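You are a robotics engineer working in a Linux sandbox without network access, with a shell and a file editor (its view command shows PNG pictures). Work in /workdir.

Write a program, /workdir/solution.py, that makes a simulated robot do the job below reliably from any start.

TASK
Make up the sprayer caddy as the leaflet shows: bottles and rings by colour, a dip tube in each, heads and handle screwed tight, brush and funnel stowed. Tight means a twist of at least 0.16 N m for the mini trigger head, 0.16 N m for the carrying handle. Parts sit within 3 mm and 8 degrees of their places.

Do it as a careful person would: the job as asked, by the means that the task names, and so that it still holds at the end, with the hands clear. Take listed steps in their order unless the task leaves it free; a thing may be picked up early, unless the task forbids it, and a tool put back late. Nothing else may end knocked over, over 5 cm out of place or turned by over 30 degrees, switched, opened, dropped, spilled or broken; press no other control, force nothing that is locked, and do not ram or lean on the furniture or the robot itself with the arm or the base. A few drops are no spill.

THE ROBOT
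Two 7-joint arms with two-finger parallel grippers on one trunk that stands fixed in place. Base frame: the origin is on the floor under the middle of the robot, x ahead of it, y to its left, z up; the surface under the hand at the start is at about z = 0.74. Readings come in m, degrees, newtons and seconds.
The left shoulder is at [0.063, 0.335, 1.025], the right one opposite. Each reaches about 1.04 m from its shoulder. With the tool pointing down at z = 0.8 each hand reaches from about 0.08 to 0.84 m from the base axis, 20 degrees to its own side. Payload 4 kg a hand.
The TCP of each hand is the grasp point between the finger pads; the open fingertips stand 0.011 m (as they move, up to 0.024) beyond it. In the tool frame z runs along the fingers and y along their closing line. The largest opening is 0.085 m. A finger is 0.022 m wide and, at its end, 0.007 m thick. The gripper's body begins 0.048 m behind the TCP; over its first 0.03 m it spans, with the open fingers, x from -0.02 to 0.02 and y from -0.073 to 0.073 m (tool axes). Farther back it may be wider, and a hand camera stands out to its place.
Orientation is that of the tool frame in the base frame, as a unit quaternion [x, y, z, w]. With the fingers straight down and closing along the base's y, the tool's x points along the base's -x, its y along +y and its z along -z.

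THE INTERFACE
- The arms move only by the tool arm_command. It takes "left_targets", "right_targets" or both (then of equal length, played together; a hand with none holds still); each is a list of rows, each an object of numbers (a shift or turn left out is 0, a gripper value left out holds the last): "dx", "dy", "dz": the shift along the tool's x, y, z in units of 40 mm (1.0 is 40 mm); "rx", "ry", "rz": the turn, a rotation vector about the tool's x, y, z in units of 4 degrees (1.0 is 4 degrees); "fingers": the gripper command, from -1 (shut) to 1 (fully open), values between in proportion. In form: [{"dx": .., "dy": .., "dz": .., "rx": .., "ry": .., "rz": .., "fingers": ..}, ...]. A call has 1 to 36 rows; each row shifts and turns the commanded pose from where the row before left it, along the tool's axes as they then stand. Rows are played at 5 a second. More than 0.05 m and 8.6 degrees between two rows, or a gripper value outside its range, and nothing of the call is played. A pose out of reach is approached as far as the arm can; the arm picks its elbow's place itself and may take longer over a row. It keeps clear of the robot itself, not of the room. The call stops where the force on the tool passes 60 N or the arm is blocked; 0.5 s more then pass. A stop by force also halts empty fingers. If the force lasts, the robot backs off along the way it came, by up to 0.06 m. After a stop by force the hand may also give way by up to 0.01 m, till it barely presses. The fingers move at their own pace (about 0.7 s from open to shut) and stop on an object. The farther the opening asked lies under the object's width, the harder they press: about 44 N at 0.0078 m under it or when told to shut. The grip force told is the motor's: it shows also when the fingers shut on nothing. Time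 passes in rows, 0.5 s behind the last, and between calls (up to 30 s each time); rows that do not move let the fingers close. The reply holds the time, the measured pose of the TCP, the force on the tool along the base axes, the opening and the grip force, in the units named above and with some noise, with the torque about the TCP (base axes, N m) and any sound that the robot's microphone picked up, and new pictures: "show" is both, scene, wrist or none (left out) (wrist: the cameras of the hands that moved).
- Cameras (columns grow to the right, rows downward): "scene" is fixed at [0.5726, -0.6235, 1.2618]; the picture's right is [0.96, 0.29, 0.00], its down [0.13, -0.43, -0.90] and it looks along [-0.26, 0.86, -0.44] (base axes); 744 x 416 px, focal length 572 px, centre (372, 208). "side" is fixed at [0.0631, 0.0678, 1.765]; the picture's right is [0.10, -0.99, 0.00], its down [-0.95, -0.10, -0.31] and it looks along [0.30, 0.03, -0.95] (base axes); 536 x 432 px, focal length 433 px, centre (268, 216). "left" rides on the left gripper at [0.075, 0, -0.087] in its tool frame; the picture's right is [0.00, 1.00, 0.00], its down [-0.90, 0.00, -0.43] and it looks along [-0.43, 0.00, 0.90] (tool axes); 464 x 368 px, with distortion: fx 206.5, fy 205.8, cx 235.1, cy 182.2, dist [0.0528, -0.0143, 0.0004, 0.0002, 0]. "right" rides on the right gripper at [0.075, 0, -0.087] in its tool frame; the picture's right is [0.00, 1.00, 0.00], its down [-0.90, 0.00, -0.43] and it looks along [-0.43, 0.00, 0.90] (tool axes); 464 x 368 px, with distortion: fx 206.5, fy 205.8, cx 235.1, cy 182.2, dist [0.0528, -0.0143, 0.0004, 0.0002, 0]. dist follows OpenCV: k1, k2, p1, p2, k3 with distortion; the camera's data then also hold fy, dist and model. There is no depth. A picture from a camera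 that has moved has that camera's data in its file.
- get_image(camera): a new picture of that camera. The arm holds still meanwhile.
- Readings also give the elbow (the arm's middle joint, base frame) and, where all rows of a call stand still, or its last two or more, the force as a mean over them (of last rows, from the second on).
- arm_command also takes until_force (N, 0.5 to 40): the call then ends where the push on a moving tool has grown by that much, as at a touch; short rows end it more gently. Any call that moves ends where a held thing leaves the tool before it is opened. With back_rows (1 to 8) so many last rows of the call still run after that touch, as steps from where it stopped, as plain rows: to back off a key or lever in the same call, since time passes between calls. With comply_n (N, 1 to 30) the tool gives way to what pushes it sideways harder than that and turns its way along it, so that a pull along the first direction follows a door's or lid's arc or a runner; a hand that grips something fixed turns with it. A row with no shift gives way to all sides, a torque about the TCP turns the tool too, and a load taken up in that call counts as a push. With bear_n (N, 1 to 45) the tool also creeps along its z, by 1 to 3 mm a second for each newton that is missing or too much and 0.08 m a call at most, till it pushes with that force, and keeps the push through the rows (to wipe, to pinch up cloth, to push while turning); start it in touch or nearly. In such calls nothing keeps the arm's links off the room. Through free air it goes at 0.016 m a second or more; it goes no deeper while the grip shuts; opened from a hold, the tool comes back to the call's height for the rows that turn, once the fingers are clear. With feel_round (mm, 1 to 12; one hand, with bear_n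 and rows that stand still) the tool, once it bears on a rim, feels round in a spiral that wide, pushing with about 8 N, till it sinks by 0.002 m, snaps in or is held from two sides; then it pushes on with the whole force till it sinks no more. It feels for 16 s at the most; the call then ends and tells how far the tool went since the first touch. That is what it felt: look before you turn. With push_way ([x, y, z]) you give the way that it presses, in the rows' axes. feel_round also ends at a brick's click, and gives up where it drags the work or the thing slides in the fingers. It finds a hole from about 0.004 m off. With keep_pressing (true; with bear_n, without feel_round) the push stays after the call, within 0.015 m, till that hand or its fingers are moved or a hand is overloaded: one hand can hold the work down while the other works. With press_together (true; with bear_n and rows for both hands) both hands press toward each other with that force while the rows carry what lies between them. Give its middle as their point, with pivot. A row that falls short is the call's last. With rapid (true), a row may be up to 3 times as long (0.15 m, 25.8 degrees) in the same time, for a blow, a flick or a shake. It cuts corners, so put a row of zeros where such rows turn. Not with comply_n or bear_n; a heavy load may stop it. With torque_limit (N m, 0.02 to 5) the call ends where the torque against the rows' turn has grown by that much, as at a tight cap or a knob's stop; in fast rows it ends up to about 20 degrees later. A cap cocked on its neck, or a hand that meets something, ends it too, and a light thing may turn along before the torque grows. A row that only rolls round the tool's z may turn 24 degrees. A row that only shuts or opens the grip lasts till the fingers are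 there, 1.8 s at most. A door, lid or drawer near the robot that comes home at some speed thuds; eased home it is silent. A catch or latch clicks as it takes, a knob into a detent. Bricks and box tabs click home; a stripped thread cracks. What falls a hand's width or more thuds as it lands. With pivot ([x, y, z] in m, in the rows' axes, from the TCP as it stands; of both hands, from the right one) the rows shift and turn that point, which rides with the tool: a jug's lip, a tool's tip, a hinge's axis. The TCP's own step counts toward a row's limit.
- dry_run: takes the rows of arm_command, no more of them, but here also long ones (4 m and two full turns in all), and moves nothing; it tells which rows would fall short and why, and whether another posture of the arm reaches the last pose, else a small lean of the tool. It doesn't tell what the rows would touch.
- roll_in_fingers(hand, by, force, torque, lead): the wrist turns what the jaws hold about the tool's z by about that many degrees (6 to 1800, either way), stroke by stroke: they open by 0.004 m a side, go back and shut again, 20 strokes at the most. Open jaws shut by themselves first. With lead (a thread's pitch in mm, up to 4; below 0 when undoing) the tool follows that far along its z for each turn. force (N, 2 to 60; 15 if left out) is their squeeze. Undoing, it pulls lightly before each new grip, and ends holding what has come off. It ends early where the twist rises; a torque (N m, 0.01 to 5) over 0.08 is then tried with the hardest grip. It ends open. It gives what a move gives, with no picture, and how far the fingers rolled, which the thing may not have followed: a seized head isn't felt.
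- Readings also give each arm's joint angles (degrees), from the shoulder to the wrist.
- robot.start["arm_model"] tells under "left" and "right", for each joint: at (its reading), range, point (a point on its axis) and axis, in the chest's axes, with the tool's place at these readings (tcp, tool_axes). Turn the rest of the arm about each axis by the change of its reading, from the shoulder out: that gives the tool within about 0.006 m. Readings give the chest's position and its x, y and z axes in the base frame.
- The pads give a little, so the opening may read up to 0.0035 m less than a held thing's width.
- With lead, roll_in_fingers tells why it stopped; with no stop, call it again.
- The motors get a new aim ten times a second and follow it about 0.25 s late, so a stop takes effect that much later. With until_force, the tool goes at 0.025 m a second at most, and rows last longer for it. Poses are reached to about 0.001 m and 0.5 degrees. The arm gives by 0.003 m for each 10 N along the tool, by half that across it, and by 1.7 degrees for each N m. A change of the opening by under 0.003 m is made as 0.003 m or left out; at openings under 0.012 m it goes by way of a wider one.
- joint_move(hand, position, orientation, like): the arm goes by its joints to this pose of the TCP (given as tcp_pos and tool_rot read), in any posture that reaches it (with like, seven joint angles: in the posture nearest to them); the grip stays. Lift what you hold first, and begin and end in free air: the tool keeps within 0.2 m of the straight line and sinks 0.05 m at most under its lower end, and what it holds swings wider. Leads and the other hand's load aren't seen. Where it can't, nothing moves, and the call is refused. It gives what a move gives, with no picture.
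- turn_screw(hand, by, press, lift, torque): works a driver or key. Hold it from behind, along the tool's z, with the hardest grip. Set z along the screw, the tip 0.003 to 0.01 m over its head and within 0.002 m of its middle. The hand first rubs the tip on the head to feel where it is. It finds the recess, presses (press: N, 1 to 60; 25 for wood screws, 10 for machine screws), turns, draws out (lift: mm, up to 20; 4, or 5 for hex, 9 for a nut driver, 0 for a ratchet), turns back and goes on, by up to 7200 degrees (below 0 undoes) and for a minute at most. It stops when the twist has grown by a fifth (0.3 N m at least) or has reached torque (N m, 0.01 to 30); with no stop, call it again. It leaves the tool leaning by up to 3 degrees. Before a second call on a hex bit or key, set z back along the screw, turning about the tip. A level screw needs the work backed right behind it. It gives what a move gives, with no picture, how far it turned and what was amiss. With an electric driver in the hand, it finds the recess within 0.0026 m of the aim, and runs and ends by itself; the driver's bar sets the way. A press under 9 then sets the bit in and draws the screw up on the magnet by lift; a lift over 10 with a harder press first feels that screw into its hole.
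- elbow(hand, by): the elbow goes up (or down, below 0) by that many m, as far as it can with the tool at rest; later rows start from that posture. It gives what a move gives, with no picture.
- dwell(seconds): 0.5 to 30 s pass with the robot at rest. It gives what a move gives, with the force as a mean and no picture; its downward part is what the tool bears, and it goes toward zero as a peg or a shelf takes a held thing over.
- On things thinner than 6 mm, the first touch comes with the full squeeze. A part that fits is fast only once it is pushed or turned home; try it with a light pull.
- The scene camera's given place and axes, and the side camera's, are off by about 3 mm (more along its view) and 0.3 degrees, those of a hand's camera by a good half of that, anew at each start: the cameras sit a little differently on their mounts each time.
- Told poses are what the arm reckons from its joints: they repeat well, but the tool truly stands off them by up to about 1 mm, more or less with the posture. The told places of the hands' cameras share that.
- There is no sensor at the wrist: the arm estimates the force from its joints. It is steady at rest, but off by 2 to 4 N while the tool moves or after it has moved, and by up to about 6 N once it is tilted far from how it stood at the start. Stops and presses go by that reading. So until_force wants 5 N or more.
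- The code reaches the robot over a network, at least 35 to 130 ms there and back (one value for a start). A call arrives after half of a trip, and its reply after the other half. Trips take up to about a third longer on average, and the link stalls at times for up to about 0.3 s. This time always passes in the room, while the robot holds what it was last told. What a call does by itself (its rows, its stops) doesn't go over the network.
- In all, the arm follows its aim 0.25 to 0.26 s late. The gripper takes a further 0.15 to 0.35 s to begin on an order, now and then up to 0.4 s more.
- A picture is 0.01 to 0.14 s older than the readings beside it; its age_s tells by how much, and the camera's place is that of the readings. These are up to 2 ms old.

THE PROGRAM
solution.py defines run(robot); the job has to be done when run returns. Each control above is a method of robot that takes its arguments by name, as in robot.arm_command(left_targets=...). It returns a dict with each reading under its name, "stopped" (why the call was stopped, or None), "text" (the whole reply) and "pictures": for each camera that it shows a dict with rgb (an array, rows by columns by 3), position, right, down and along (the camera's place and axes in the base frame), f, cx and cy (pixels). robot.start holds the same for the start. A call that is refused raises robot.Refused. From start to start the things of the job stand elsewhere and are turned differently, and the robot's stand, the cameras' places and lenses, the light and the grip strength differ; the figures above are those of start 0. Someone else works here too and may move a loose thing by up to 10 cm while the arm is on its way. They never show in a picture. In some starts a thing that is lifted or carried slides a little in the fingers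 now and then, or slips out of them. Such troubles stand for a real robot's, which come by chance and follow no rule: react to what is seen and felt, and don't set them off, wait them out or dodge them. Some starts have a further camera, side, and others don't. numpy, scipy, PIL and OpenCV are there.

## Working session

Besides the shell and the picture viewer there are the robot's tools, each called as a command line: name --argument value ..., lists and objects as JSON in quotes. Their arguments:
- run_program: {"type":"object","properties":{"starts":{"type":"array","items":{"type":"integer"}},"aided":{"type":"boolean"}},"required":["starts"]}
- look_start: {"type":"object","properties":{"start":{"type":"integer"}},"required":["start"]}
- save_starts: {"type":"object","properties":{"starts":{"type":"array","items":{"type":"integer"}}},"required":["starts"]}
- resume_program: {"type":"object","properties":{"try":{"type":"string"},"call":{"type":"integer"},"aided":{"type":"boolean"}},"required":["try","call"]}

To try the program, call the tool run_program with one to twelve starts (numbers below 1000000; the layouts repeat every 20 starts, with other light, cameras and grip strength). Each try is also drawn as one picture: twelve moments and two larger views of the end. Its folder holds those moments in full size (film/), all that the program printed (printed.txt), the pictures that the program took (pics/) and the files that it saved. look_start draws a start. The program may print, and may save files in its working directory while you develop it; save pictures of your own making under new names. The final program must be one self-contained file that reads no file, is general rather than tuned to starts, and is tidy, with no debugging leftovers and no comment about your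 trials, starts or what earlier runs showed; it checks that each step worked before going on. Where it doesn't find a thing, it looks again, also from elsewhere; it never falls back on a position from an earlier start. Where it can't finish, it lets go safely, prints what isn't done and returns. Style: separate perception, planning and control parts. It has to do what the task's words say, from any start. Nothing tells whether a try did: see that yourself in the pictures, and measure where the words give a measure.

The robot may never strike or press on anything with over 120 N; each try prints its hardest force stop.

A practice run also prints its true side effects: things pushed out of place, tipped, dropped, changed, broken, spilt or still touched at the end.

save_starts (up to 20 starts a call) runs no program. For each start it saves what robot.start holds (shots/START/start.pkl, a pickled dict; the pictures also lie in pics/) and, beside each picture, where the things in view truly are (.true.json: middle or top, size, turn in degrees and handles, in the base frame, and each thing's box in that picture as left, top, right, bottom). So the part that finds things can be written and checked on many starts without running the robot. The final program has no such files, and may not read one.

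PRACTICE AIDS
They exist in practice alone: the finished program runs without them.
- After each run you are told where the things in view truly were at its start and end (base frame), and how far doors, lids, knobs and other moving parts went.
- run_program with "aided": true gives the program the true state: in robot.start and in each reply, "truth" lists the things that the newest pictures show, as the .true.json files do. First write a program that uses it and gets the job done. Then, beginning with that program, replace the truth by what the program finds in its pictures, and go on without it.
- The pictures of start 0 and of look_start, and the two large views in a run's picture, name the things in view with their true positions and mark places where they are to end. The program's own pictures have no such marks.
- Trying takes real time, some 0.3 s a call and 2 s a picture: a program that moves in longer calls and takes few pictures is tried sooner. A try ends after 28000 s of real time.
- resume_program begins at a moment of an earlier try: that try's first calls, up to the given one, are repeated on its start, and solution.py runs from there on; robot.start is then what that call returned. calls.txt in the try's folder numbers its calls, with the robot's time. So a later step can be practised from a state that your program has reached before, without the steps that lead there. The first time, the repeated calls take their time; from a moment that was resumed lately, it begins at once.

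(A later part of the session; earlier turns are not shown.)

View /workdir/v/lay_0.png

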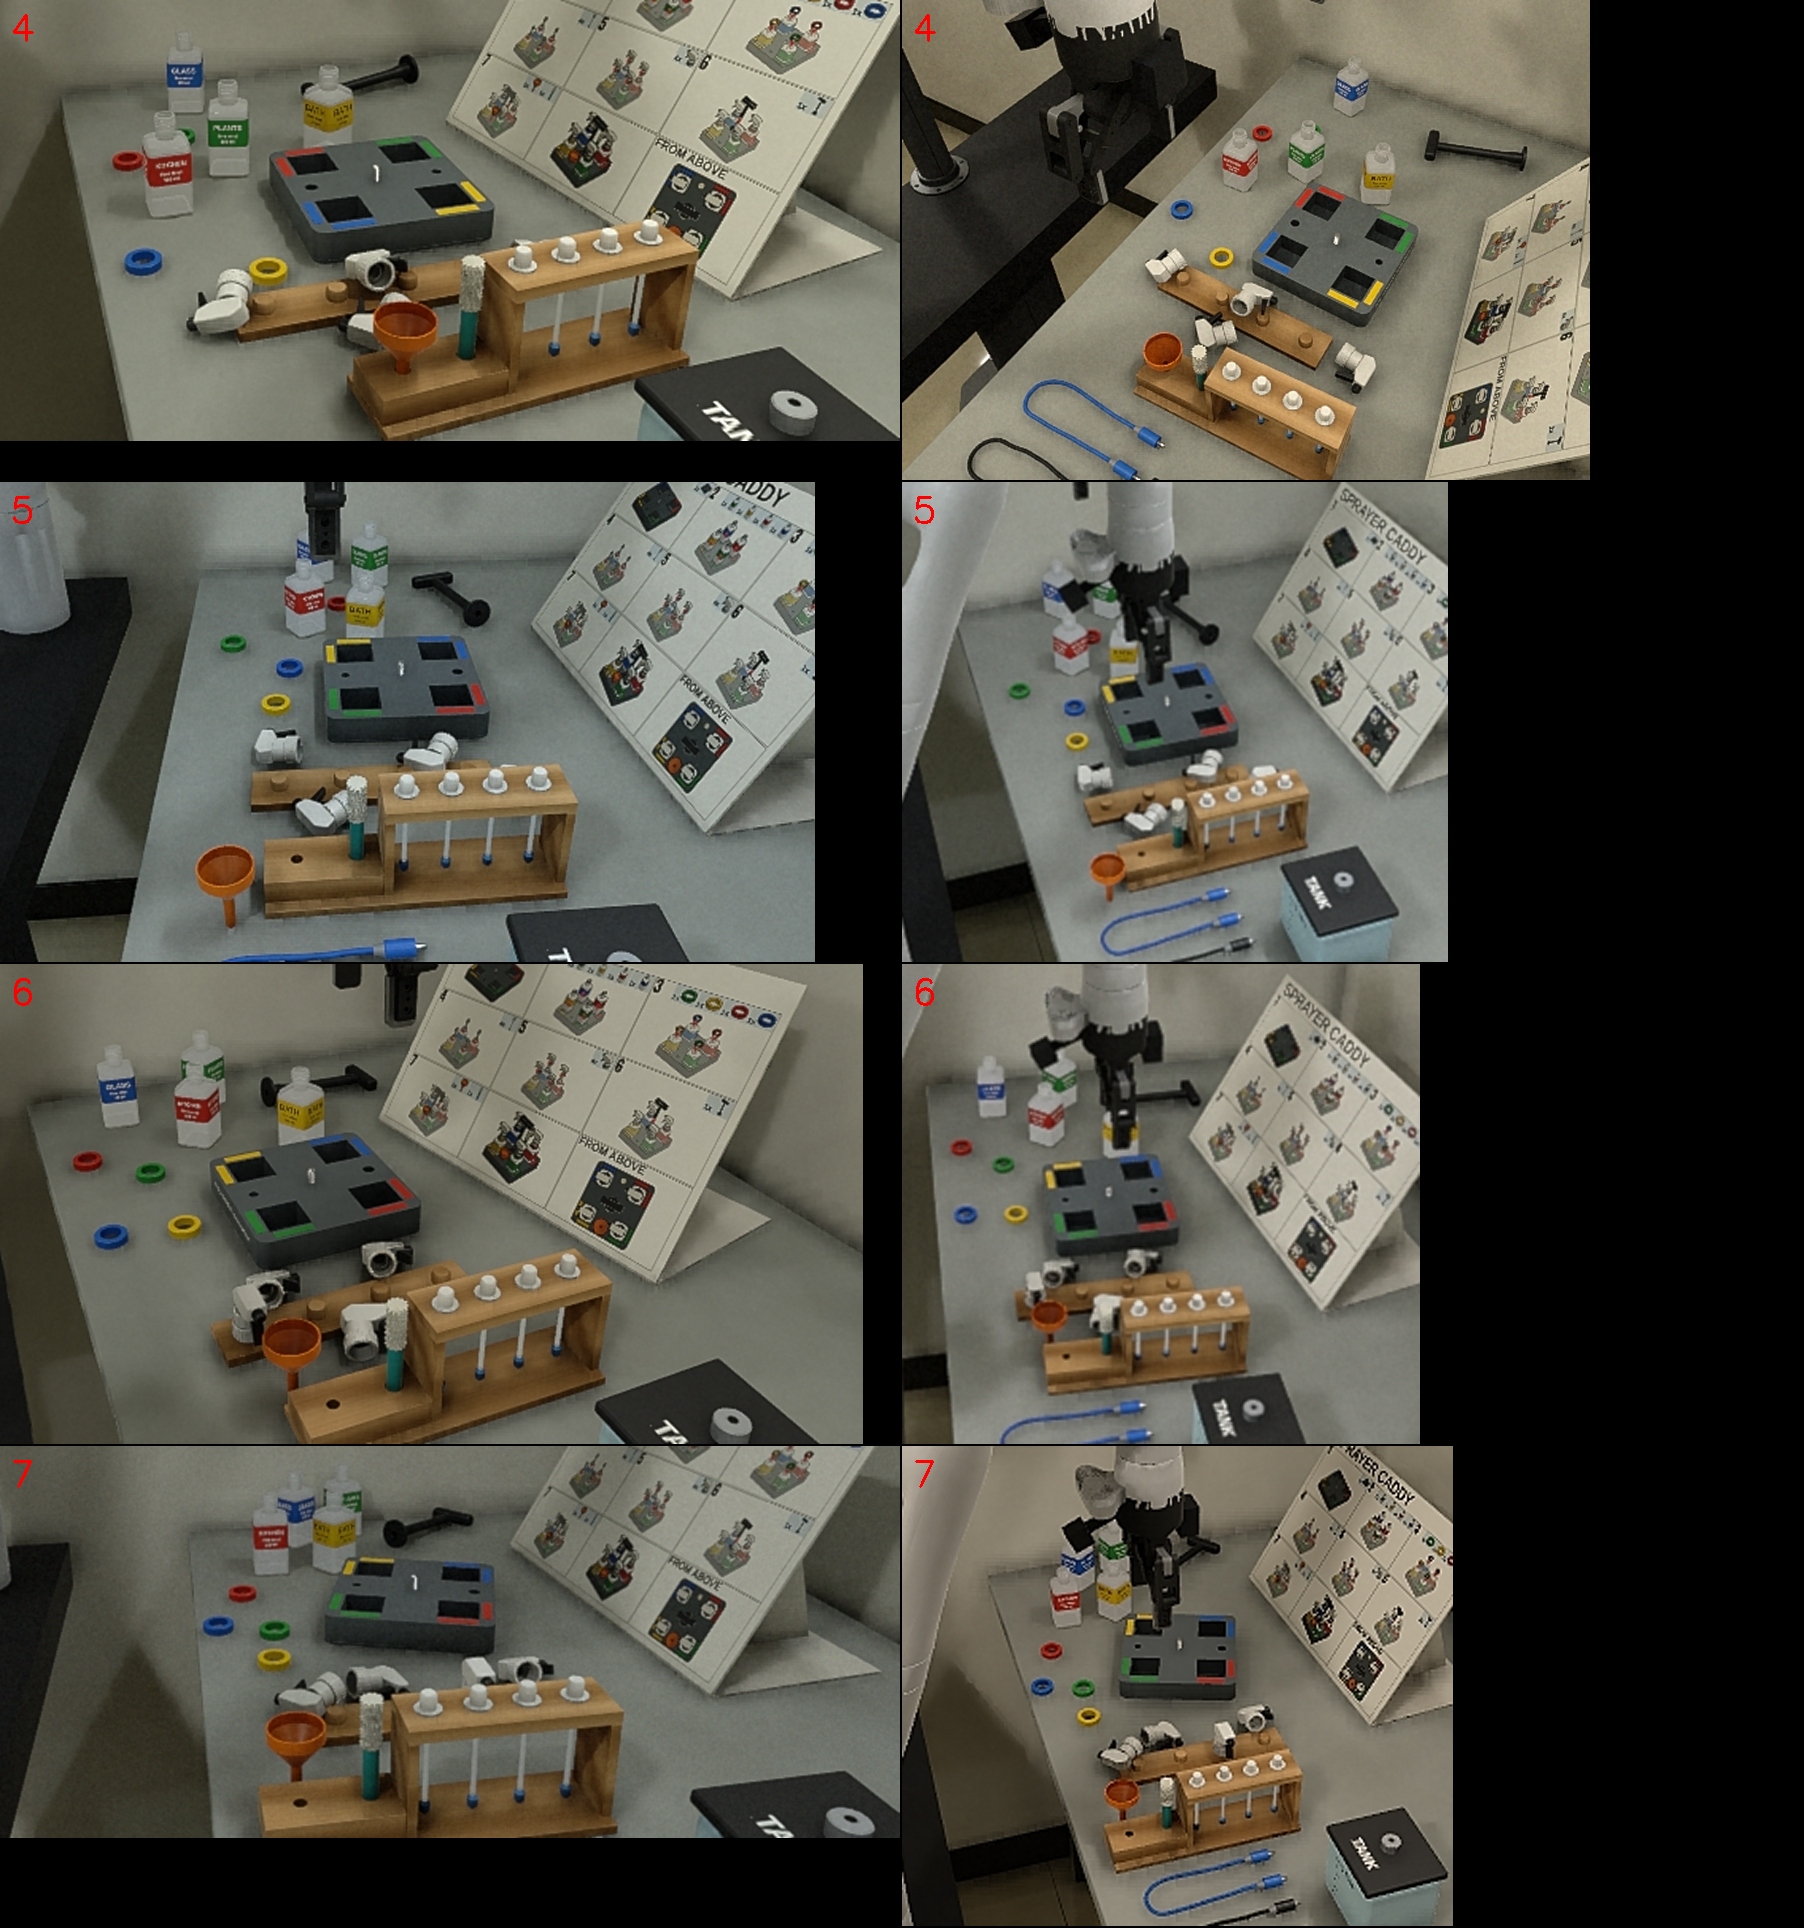

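View /workdir/v/lay_1.png

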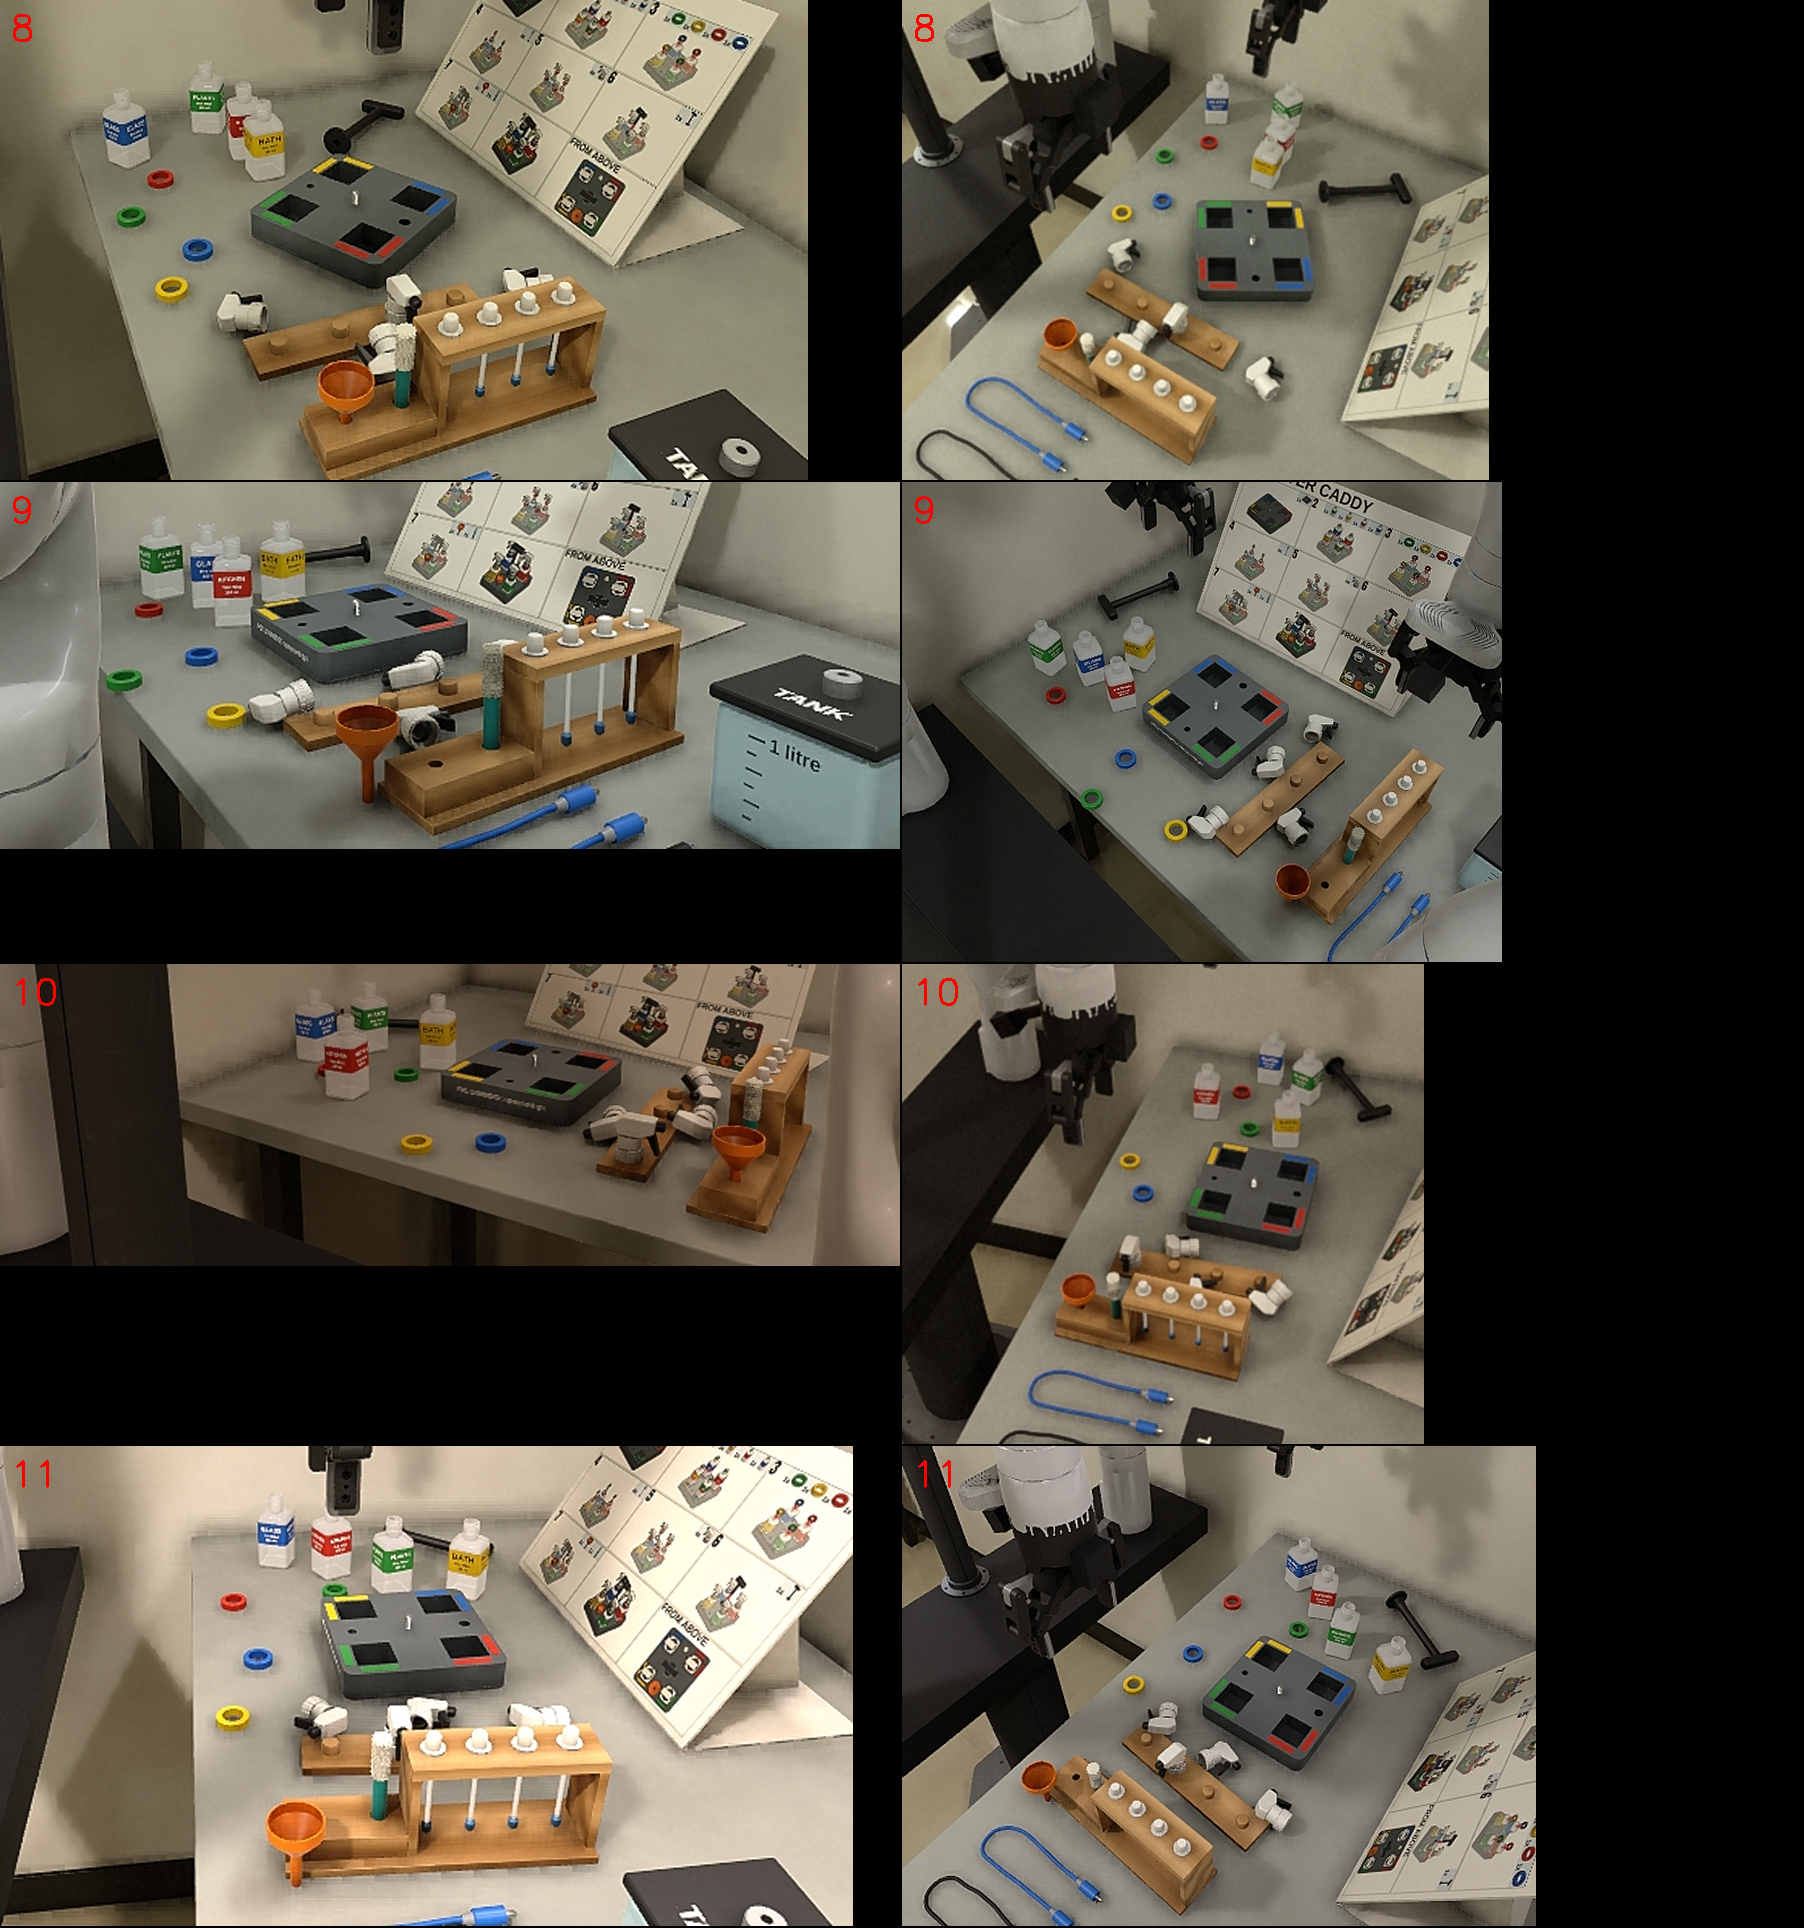

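View /workdir/v/lay_2.png

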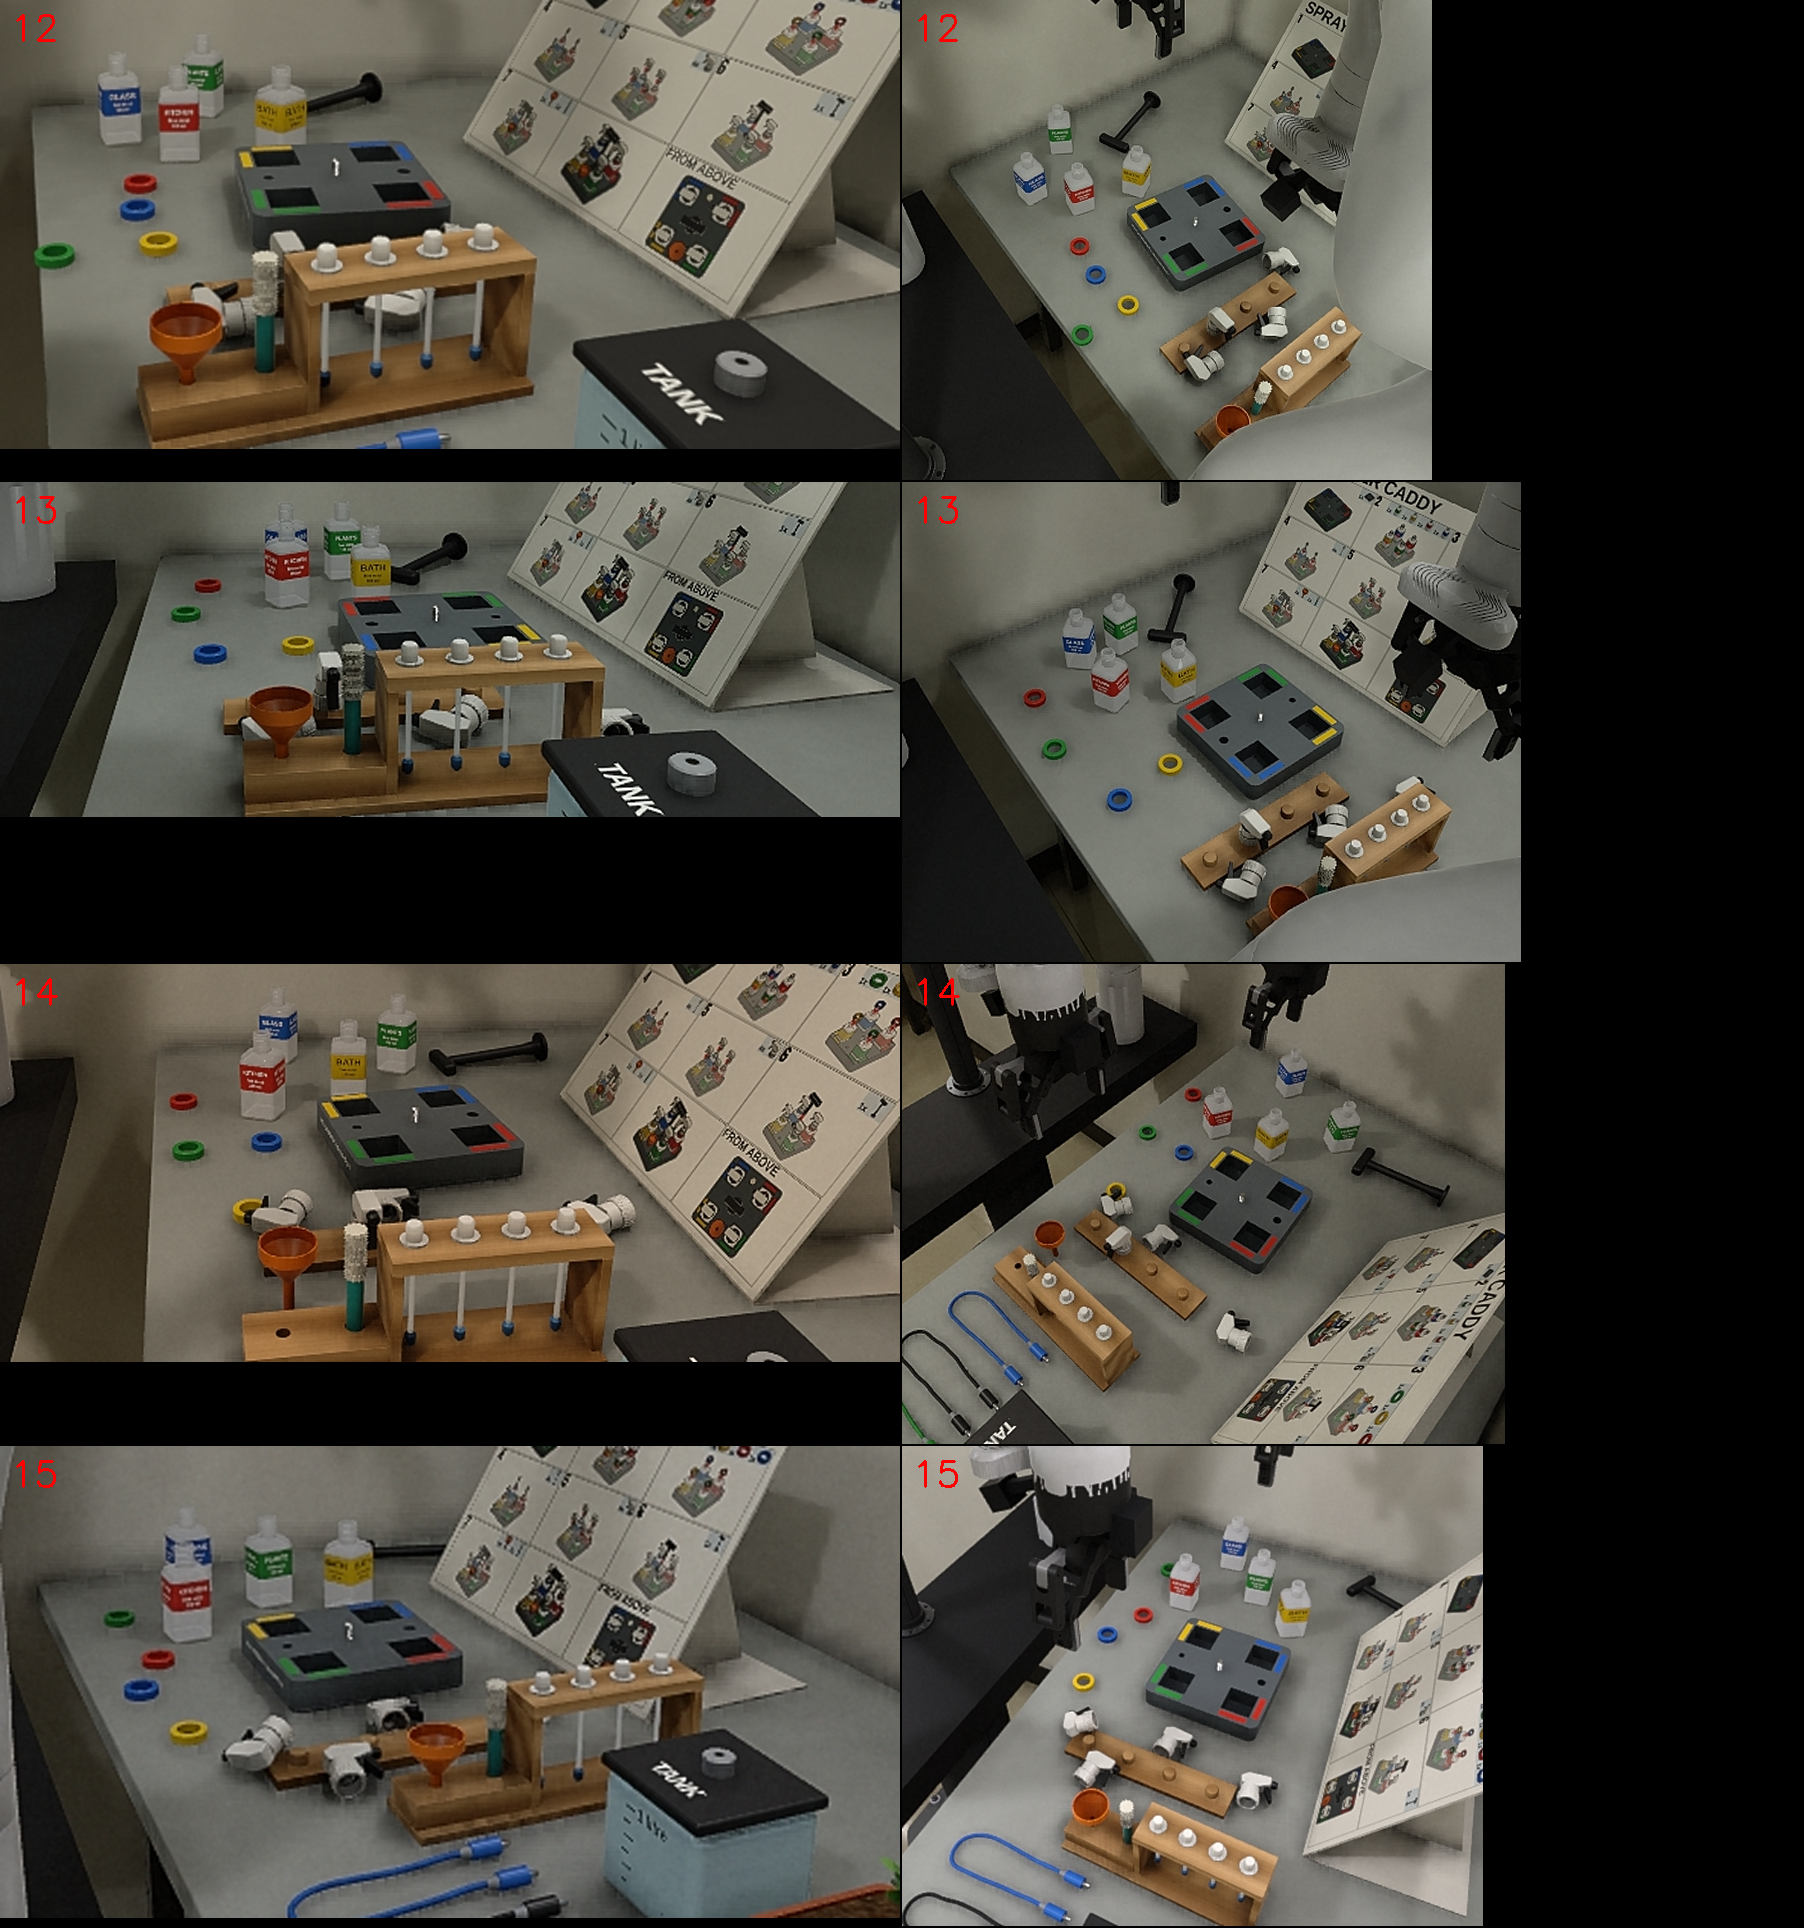

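View /workdir/v/lay_3.png

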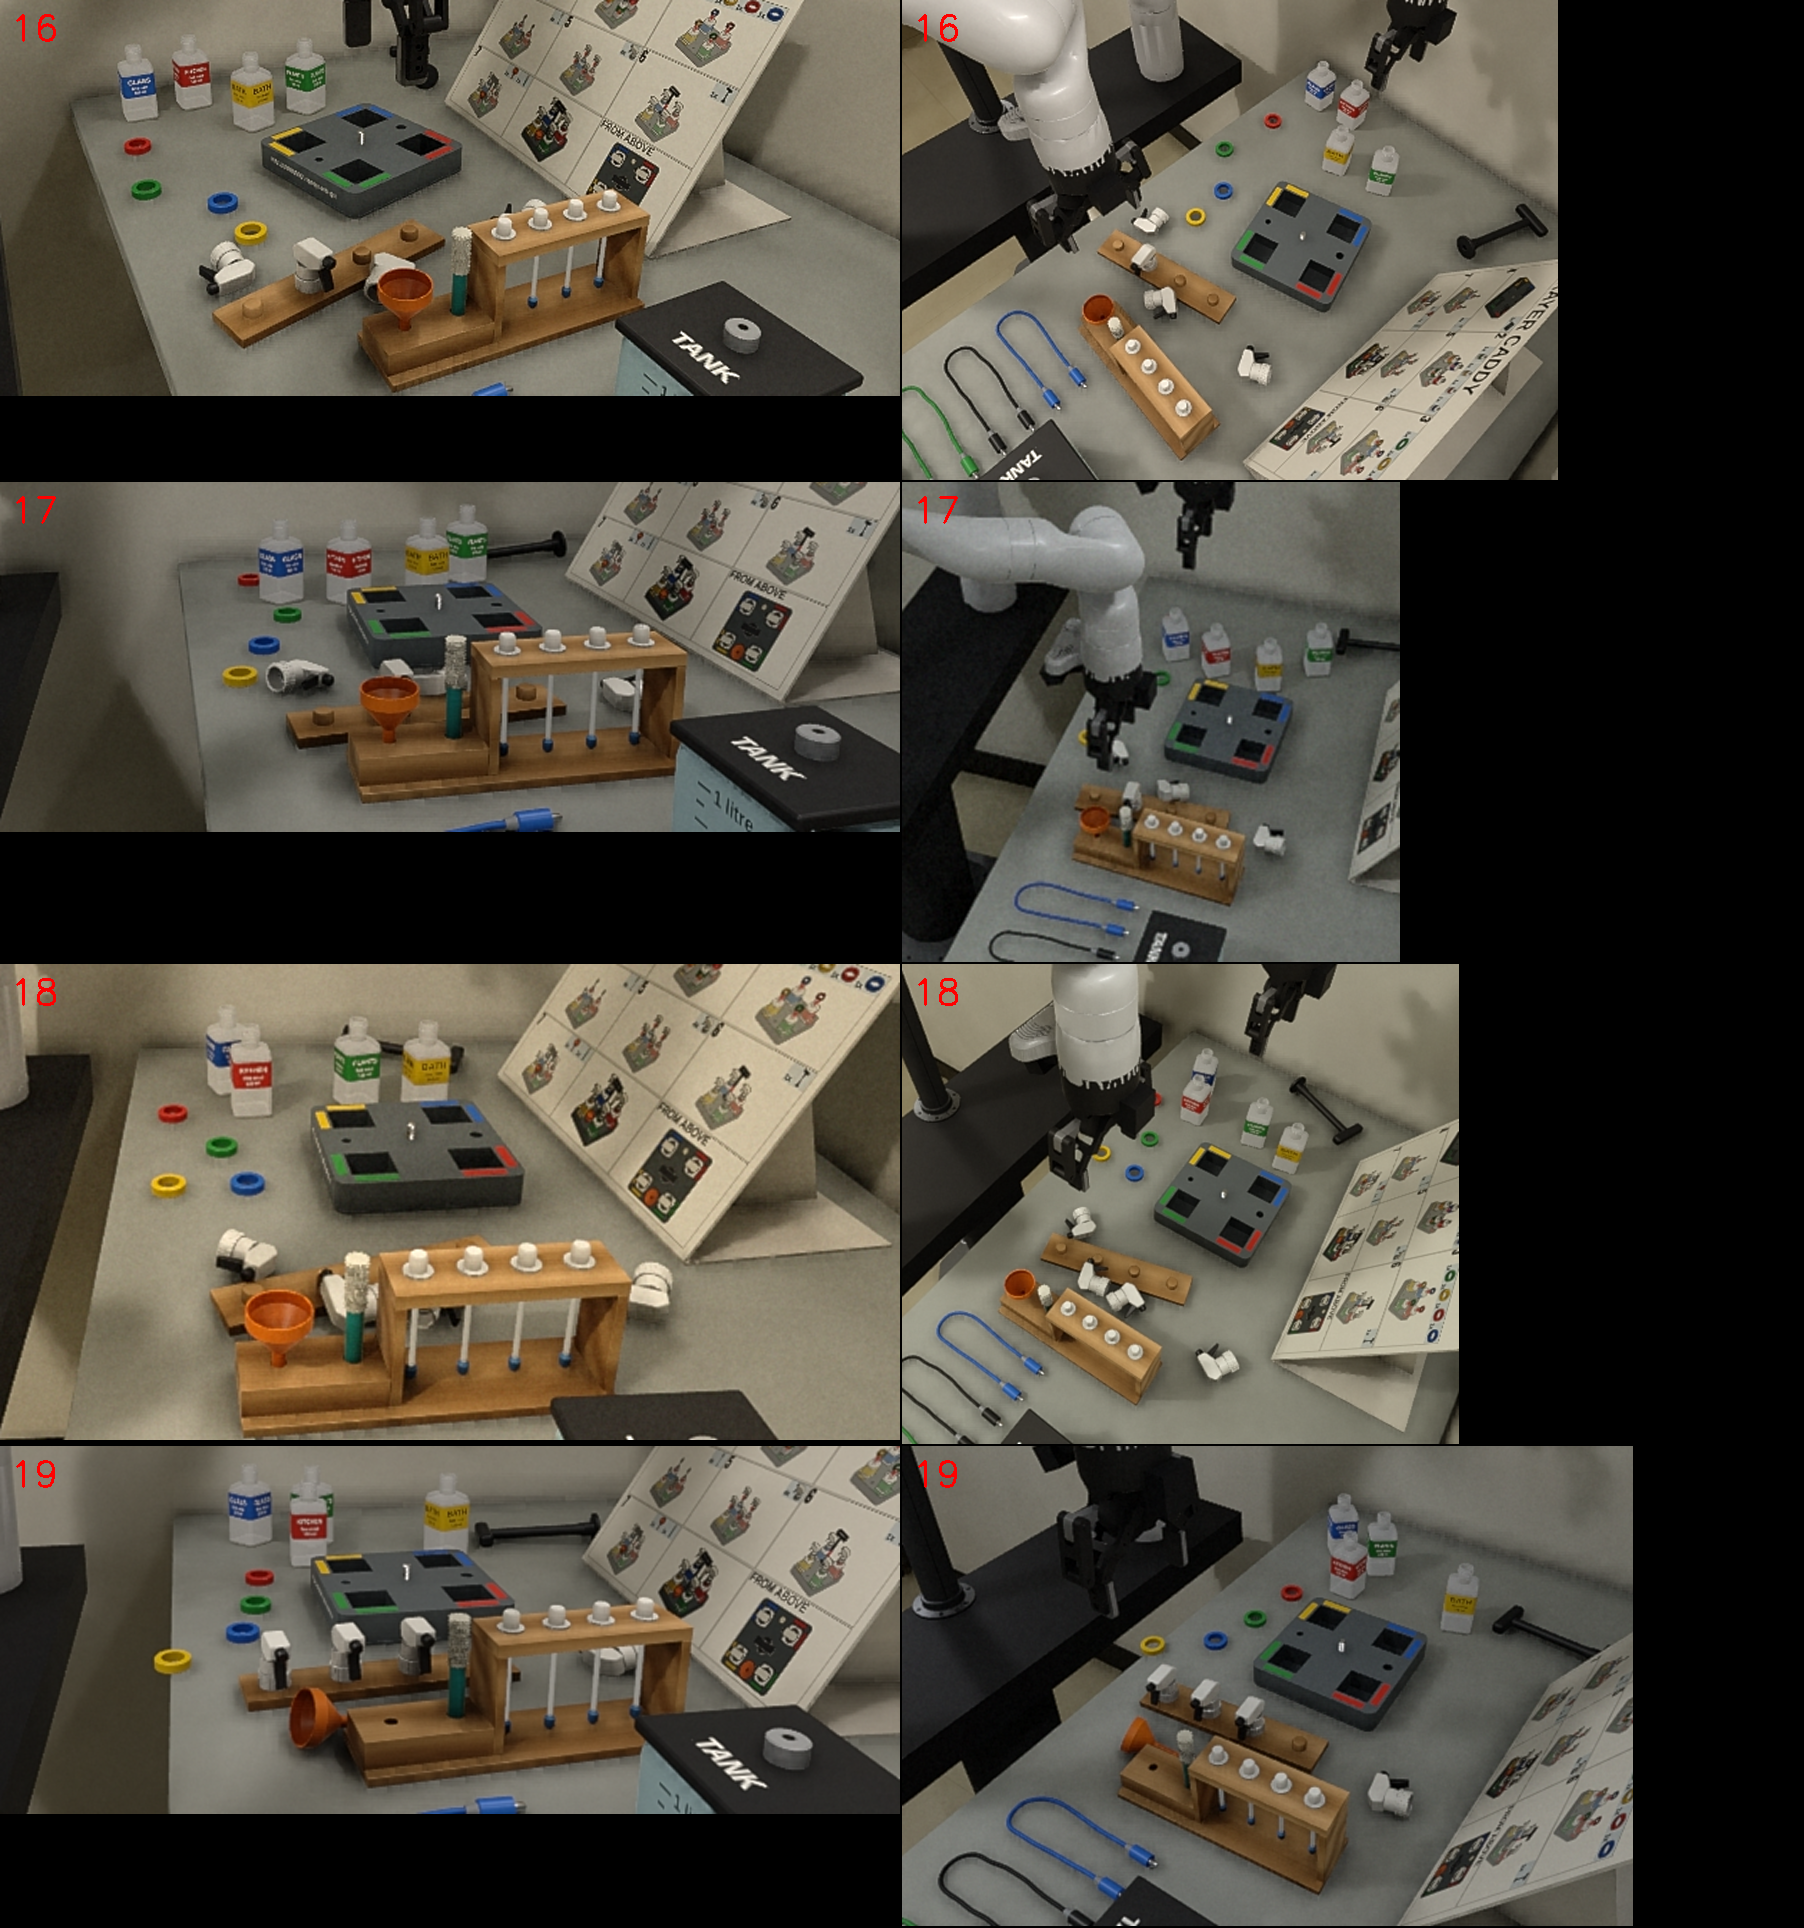

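look_start --start 3

```text
time_s: 0.0
left_tcp_pos: [0.5378, 0.3152, 1.0052]
left_tool_rot: [-0.001, 1.0, 0.0, 0.0]
left_force: [0.0, 0.0, 0.0]
left_torque: [0.0, 0.0, 0.0]
left_opening: 0.0852
left_grasp_force: 0.0
left_joint angles: [33.8, 30.9, 53.0, 83.4, -24.8, 77.9, -159.6]
left_elbow: [0.248, 0.214, 1.3831]
right_tcp_pos: [0.3741, -0.0424, 1.0927]
right_tool_rot: [0.0, 1.0, 0.0, 0.0]
right_force: [0.0, 0.0, 0.0]
right_torque: [0.0, 0.0, 0.0]
right_opening: 0.0852
right_grasp_force: 0.0
right_joint angles: [43.0, 15.5, 0.9, 79.5, -0.2, 84.9, 137.9]
right_elbow: [0.1462, -0.257, 1.43]
chest position: [0.0, 0.0, 1.0248]
chest axes: [[1.0, 0.0, 0.0], [0.0, 1.0, 0.0], [0.0, 0.0, 1.0]]
pictures: runs/002_start3/pics/000_scene.png, runs/002_start3/pics/000_right.png, runs/002_start3/pics/000_left.png, runs/002_start3/pics/000_side.png
```

```bash
mkdir -p /workdir/dev; cd /workdir; cat > dev/xlib.py <<'EOF'
import numpy as np, pickle, time, os
from scipy.spatial.transform import Rotation as Rot
def pose(p,R):
    T=np.eye(4); T[:3,:3]=R; T[:3,3]=p; return T
DOWN=np.diag([-1.,1,-1])
def Rz(d): return Rot.from_euler('z',d,degrees=True).as_matrix()
def Ry(d): return Rot.from_euler('y',d,degrees=True).as_matrix()
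def Rx(d): return Rot.from_euler('x',d,degrees=True).as_matrix()
CAM=pose([0.075,0,-0.087],np.array([[0,1,0],[-0.903,0,-0.4297],[-0.4297,0,0.903]]).T)
u,_,vt=np.linalg.svd(CAM[:3,:3]); CAM[:3,:3]=u@vt
class X:
    def __init__(s,robot):
        s.r=robot; s.last=robot.start; s.log=[]
    def T(s,h): return pose(s.last[h+'_tcp_pos'],Rot.from_quat(s.last[h+'_tool_rot']).as_matrix())
    def rows(s,A,B,step=0.04,deg=8.):
        rv=Rot.from_matrix(A[:3,:3].T@B[:3,:3]).as_rotvec()
        d=B[:3,3]-A[:3,3]
        n=int(max(1,np.ceil(np.linalg.norm(d)/step),np.ceil(np.degrees(np.linalg.norm(rv))/deg)))
        out=[];R=A[:3,:3]
        for i in range(n):
            t=R.T@d/n/0.04; w=np.degrees(rv)/n/4
            out.append(dict(dx=float(t[0]),dy=float(t[1]),dz=float(t[2]),rx=float(w[0]),ry=float(w[1]),rz=float(w[2])))
            R=R@Rot.from_rotvec(rv/n).as_matrix()
        return out
    def cmd(s,h,rows,**k):
        for i in range(0,len(rows),36):
            t=time.time()
            s.last=s.r.arm_command(**{h+'_targets':rows[i:i+36]},**k)
            if s.last['stopped']: print('STOP',s.last['stopped']); break
        return s.last
    def move(s,h,B,step=0.04,deg=8.,**k):
        s.cmd(h,s.rows(s.T(h),B,step,deg),**k)
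        T=s.T(h)
        print(h,'t',s.last['time_s'],'err mm',((T[:3,3]-B[:3,3])*1000).round(1),'deg',np.degrees(Rot.from_matrix(T[:3,:3].T@B[:3,:3]).magnitude()).round(2),'q',s.last[h+'_joint angles'],'F',s.last[h+'_force'])
        return s.last
    def grip(s,h,w):
        s.cmd(h,[dict(fingers=float(np.clip(w/0.085*2-1,-1,1)))])
        print('grip',w,s.last[h+'_opening'],s.last[h+'_grasp_force'])
    def pic(s,c,tag=''):
        t=time.time()
        r=s.r.get_image(camera=c)
        p=dict(r['pictures'][c]); p['tag']=tag; p['cam']=c; p['truth']=r.get('truth'); p['state']={k:v for k,v in s.last.items() if k not in('pictures','truth')}
        s.log.append(p); print('pic',len(s.log)-1,c,tag,round(time.time()-t,2))
        return r
    def look(s,h,target,dist,az,el,tag=''):
        """camera at dist from target; az = heading of the view, el = degrees below level"""
        d=Rz(az)@np.array([np.cos(np.radians(el)),0,-np.sin(np.radians(el))])
        right=Rz(az)@np.array([0,1.,0]); down=np.cross(d,right)
        C=pose(np.array(target)-dist*d,np.array([right,down,d]).T)
        s.move(h,C@np.linalg.inv(CAM)); return s.pic(h,tag)
    def save(s,n='log.pkl'): pickle.dump(s.log,open(n,'wb'))
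EOF
cat > dev/x1.py <<'EOF'
def run(robot):
    print(os.getcwd(), os.listdir('.'), os.cpu_count(), os.path.exists('/workdir/dev/xlib.py'))
    print([a for a in dir(robot) if not a.startswith('_')])
    print(robot.start.get('truth'))
    x=X(robot)
    x.move('right',pose([0.35,-0.3,1.1],DOWN))
    print(x.last['text'])
    r=x.look('left',[0.72,0.25,0.87],0.30,-5,45,'leaflet')
    print(r['text']); print(r.keys()); print(r.get('truth'))
    for y in (0.16,0.33):
        x.look('left',[0.68,y,0.81],0.19,-5,50,'leaflet')
        x.look('left',[0.76,y,0.90],0.19,-5,50,'leaflet')
    x.move('left',pose([0.5,0.3,1.05],DOWN))
    x.move('left',pose([0.55,0.45,0.90],DOWN)); r=x.pic('left','handle'); print([t['name'] for t in r['truth']])
    x.move('left',pose([0.45,0.3,1.05],DOWN))
    x.move('right',pose([0.40,-0.02,1.0],DOWN))
    x.move('right',pose([0.40,-0.02,0.88],DOWN)); r=x.pic('right','heads'); print(r['truth'])
    x.save()
EOF
cat dev/xlib.py dev/x1.py > solution.py
```

```text
(no output)
```

run_program --starts '[0]' --aided true

```text
start 0: the program ran to its end; ended at 25 s after 18 calls; force stops 0; side effects: none; picture: runs/003_start0/film.png
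truly, at the start (base frame, m): sprayer caddy middle [0.434, 0.188, 0.765], turned -93.0 degrees; blue square bottle middle [0.281, 0.458, 0.79], turned 3.0 degrees; blue neck ring middle [0.299, 0.25, 0.744], turned 65.0 degrees; dip tube middle [0.505, -0.152, 0.799], turned 85.0 degrees; red square bottle middle [0.335, 0.344, 0.79], turned -74.0 degrees; red neck ring middle [0.246, 0.369, 0.744], turned 121.0 degrees; dip tube middle [0.469, -0.149, 0.799], turned 85.0 degrees; yellow square bottle middle [0.456, 0.36, 0.79], turned -153.0 degrees; yellow neck ring middle [0.251, 0.103, 0.744], turned 88.0 degrees; dip tube middle [0.433, -0.146, 0.799], turned 85.0 degrees; green square bottle middle [0.358, 0.409, 0.79], turned 90.0 degrees; green neck ring middle [0.249, 0.161, 0.744], turned 91.0 degrees; dip tube middle [0.397, -0.143, 0.799], turned 85.0 degrees; neck brush middle [0.357, -0.14, 0.798], turned 85.0 degrees; mini funnel middle [0.307, -0.136, 0.78], turned 85.0 degrees; mini trigger head middle [0.484, 0.002, 0.758], turned 165.0 degrees
truly, at the end (base frame, m): sprayer caddy middle [0.434, 0.188, 0.765], turned -93.0 degrees; blue neck ring middle [0.299, 0.25, 0.744], turned 65.0 degrees; dip tube middle [0.505, -0.152, 0.799], turned 85.0 degrees; red square bottle middle [0.335, 0.344, 0.79], turned -74.0 degrees; red neck ring middle [0.246, 0.369, 0.744], turned 121.0 degrees; dip tube middle [0.469, -0.149, 0.799], turned 85.0 degrees; yellow square bottle middle [0.456, 0.36, 0.79], turned -153.0 degrees; yellow neck ring middle [0.251, 0.103, 0.744], turned 88.0 degrees; dip tube middle [0.433, -0.146, 0.799], turned 85.0 degrees; green square bottle middle [0.358, 0.409, 0.79], turned 90.0 degrees; green neck ring middle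 [0.249, 0.161, 0.744], turned 91.0 degrees; dip tube middle [0.397, -0.143, 0.799], turned 85.0 degrees; neck brush middle [0.357, -0.14, 0.798], turned 85.0 degrees; mini funnel middle [0.307, -0.136, 0.78], turned 85.0 degrees; mini trigger head middle [0.484, 0.002, 0.758], turned 165.0 degrees; mini trigger head middle [0.393, -0.016, 0.773], turned 108.0 degrees
5, 22.7, -1.0, 86.3, 0.5, 71.0, 137.6] F [-0.1, -0.7, -0.2]
right t 24.5 err mm [-0.3  0.7  0.2] deg 0.11 q [41.9, 30.8, -0.6, 98.0, 0.5, 51.2, 137.4] F [0.9, 0.2, -0.4]
pic 6 right heads 0.97
[{'name': 'sprayer caddy', 'centre': [0.434, 0.188, 0.765], 'size': [0.176, 0.176, 0.05], 'yaw': -93.0, 'tilt': 0, 'foot_top_z': [0.74, 0.79]}, {'name': 'blue square bottle', 'centre': [0.281, 0.458, 0.79], 'size': [0.042, 0.042, 0.101], 'yaw': 3.0, 'tilt': 0, 'foot_top_z': [0.74, 0.841]}, {'name': 'blue neck ring', 'centre': [0.299, 0.25, 0.744], 'size': [0.033, 0.033, 0.009], 'yaw': 65.0, 'tilt': 0, 'foot_top_z': [0.74, 0.749]}, {'name': 'dip tube', 'centre': [0.505, -0.152, 0.799], 'size': [0.02, 0.02, 0.098], 'yaw': 85.0, 'tilt': 0, 'foot_top_z': [0.75, 0.848]}, {'name': 'red square bottle', 'centre': [0.335, 0.344, 0.79], 'size': [0.042, 0.042, 0.101], 'yaw': -74.0, 'tilt': 0, 'foot_top_z': [0.74, 0.841]}, {'name': 'red neck ring', 'centre': [0.246, 0.369, 0.744], 'size': [0.033, 0.033, 0.009], 'yaw': 121.0, 'tilt': 0, 'foot_top_z': [0.74, 0.749]}, {'name': 'dip tube', 'centre': [0.469, -0.149, 0.799], 'size': [0.02, 0.02, 0.098], 'yaw': 85.0, 'tilt': 0, 'foot_top_z': [0.75, 0.848]}, {'name': 'yellow square bottle', 'centre': [0.456, 0.36, 0.79], 'size': [0.042, 0.042, 0.101], 'yaw': -153.0, 'tilt': 0, 'foot_top_z': [0.74, 0.841]}, {'name': 'yellow neck ring', 'centre': [0.251, 0.103, 0.744], 'size': [0.033, 0.033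, 0.009], 'yaw': 88.0, 'tilt': 0, 'foot_top_z': [0.74, 0.749]}, {'name': 'dip tube', 'centre': [0.433, -0.146, 0.799], 'size': [0.02, 0.02, 0.098], 'yaw': 85.0, 'tilt': 0, 'foot_top_z': [0.75, 0.848]}, {'name': 'green square bottle', 'centre': [0.358, 0.409, 0.79], 'size': [0.042, 0.042, 0.101], 'yaw': 90.0, 'tilt': 0, 'foot_top_z': [0.74, 0.841]}, {'name': 'green neck ring', 'centre': [0.249, 0.161, 0.744], 'size': [0.033, 0.033, 0.009], 'yaw': 91.0, 'tilt': 0, 'foot_top_z': [0.74, 0.749]}, {'name': 'dip tube', 'centre': [0.397, -0.143, 0.799], 'size': [0.02, 0.02, 0.098], 'yaw': 85.0, 'tilt': 0, 'foot_top_z': [0.75, 0.848]}, {'name': 'neck brush', 'centre': [0.357, -0.14, 0.798], 'size': [0.015, 0.015, 0.1], 'yaw': 85.0, 'tilt': 0, 'foot_top_z': [0.748, 0.848]}, {'name': 'mini funnel', 'centre': [0.307, -0.136, 0.78], 'size': [0.044, 0.042, 0.064], 'yaw': 85.0, 'tilt': 0, 'foot_top_z': [0.748, 0.812]}, {'name': 'mini trigger head', 'centre': [0.484, 0.002, 0.758], 'size': [0.05, 0.027, 0.046], 'yaw': 165.0, 'tilt': 103, 'foot_top_z': [0.732, 0.785]}]
```

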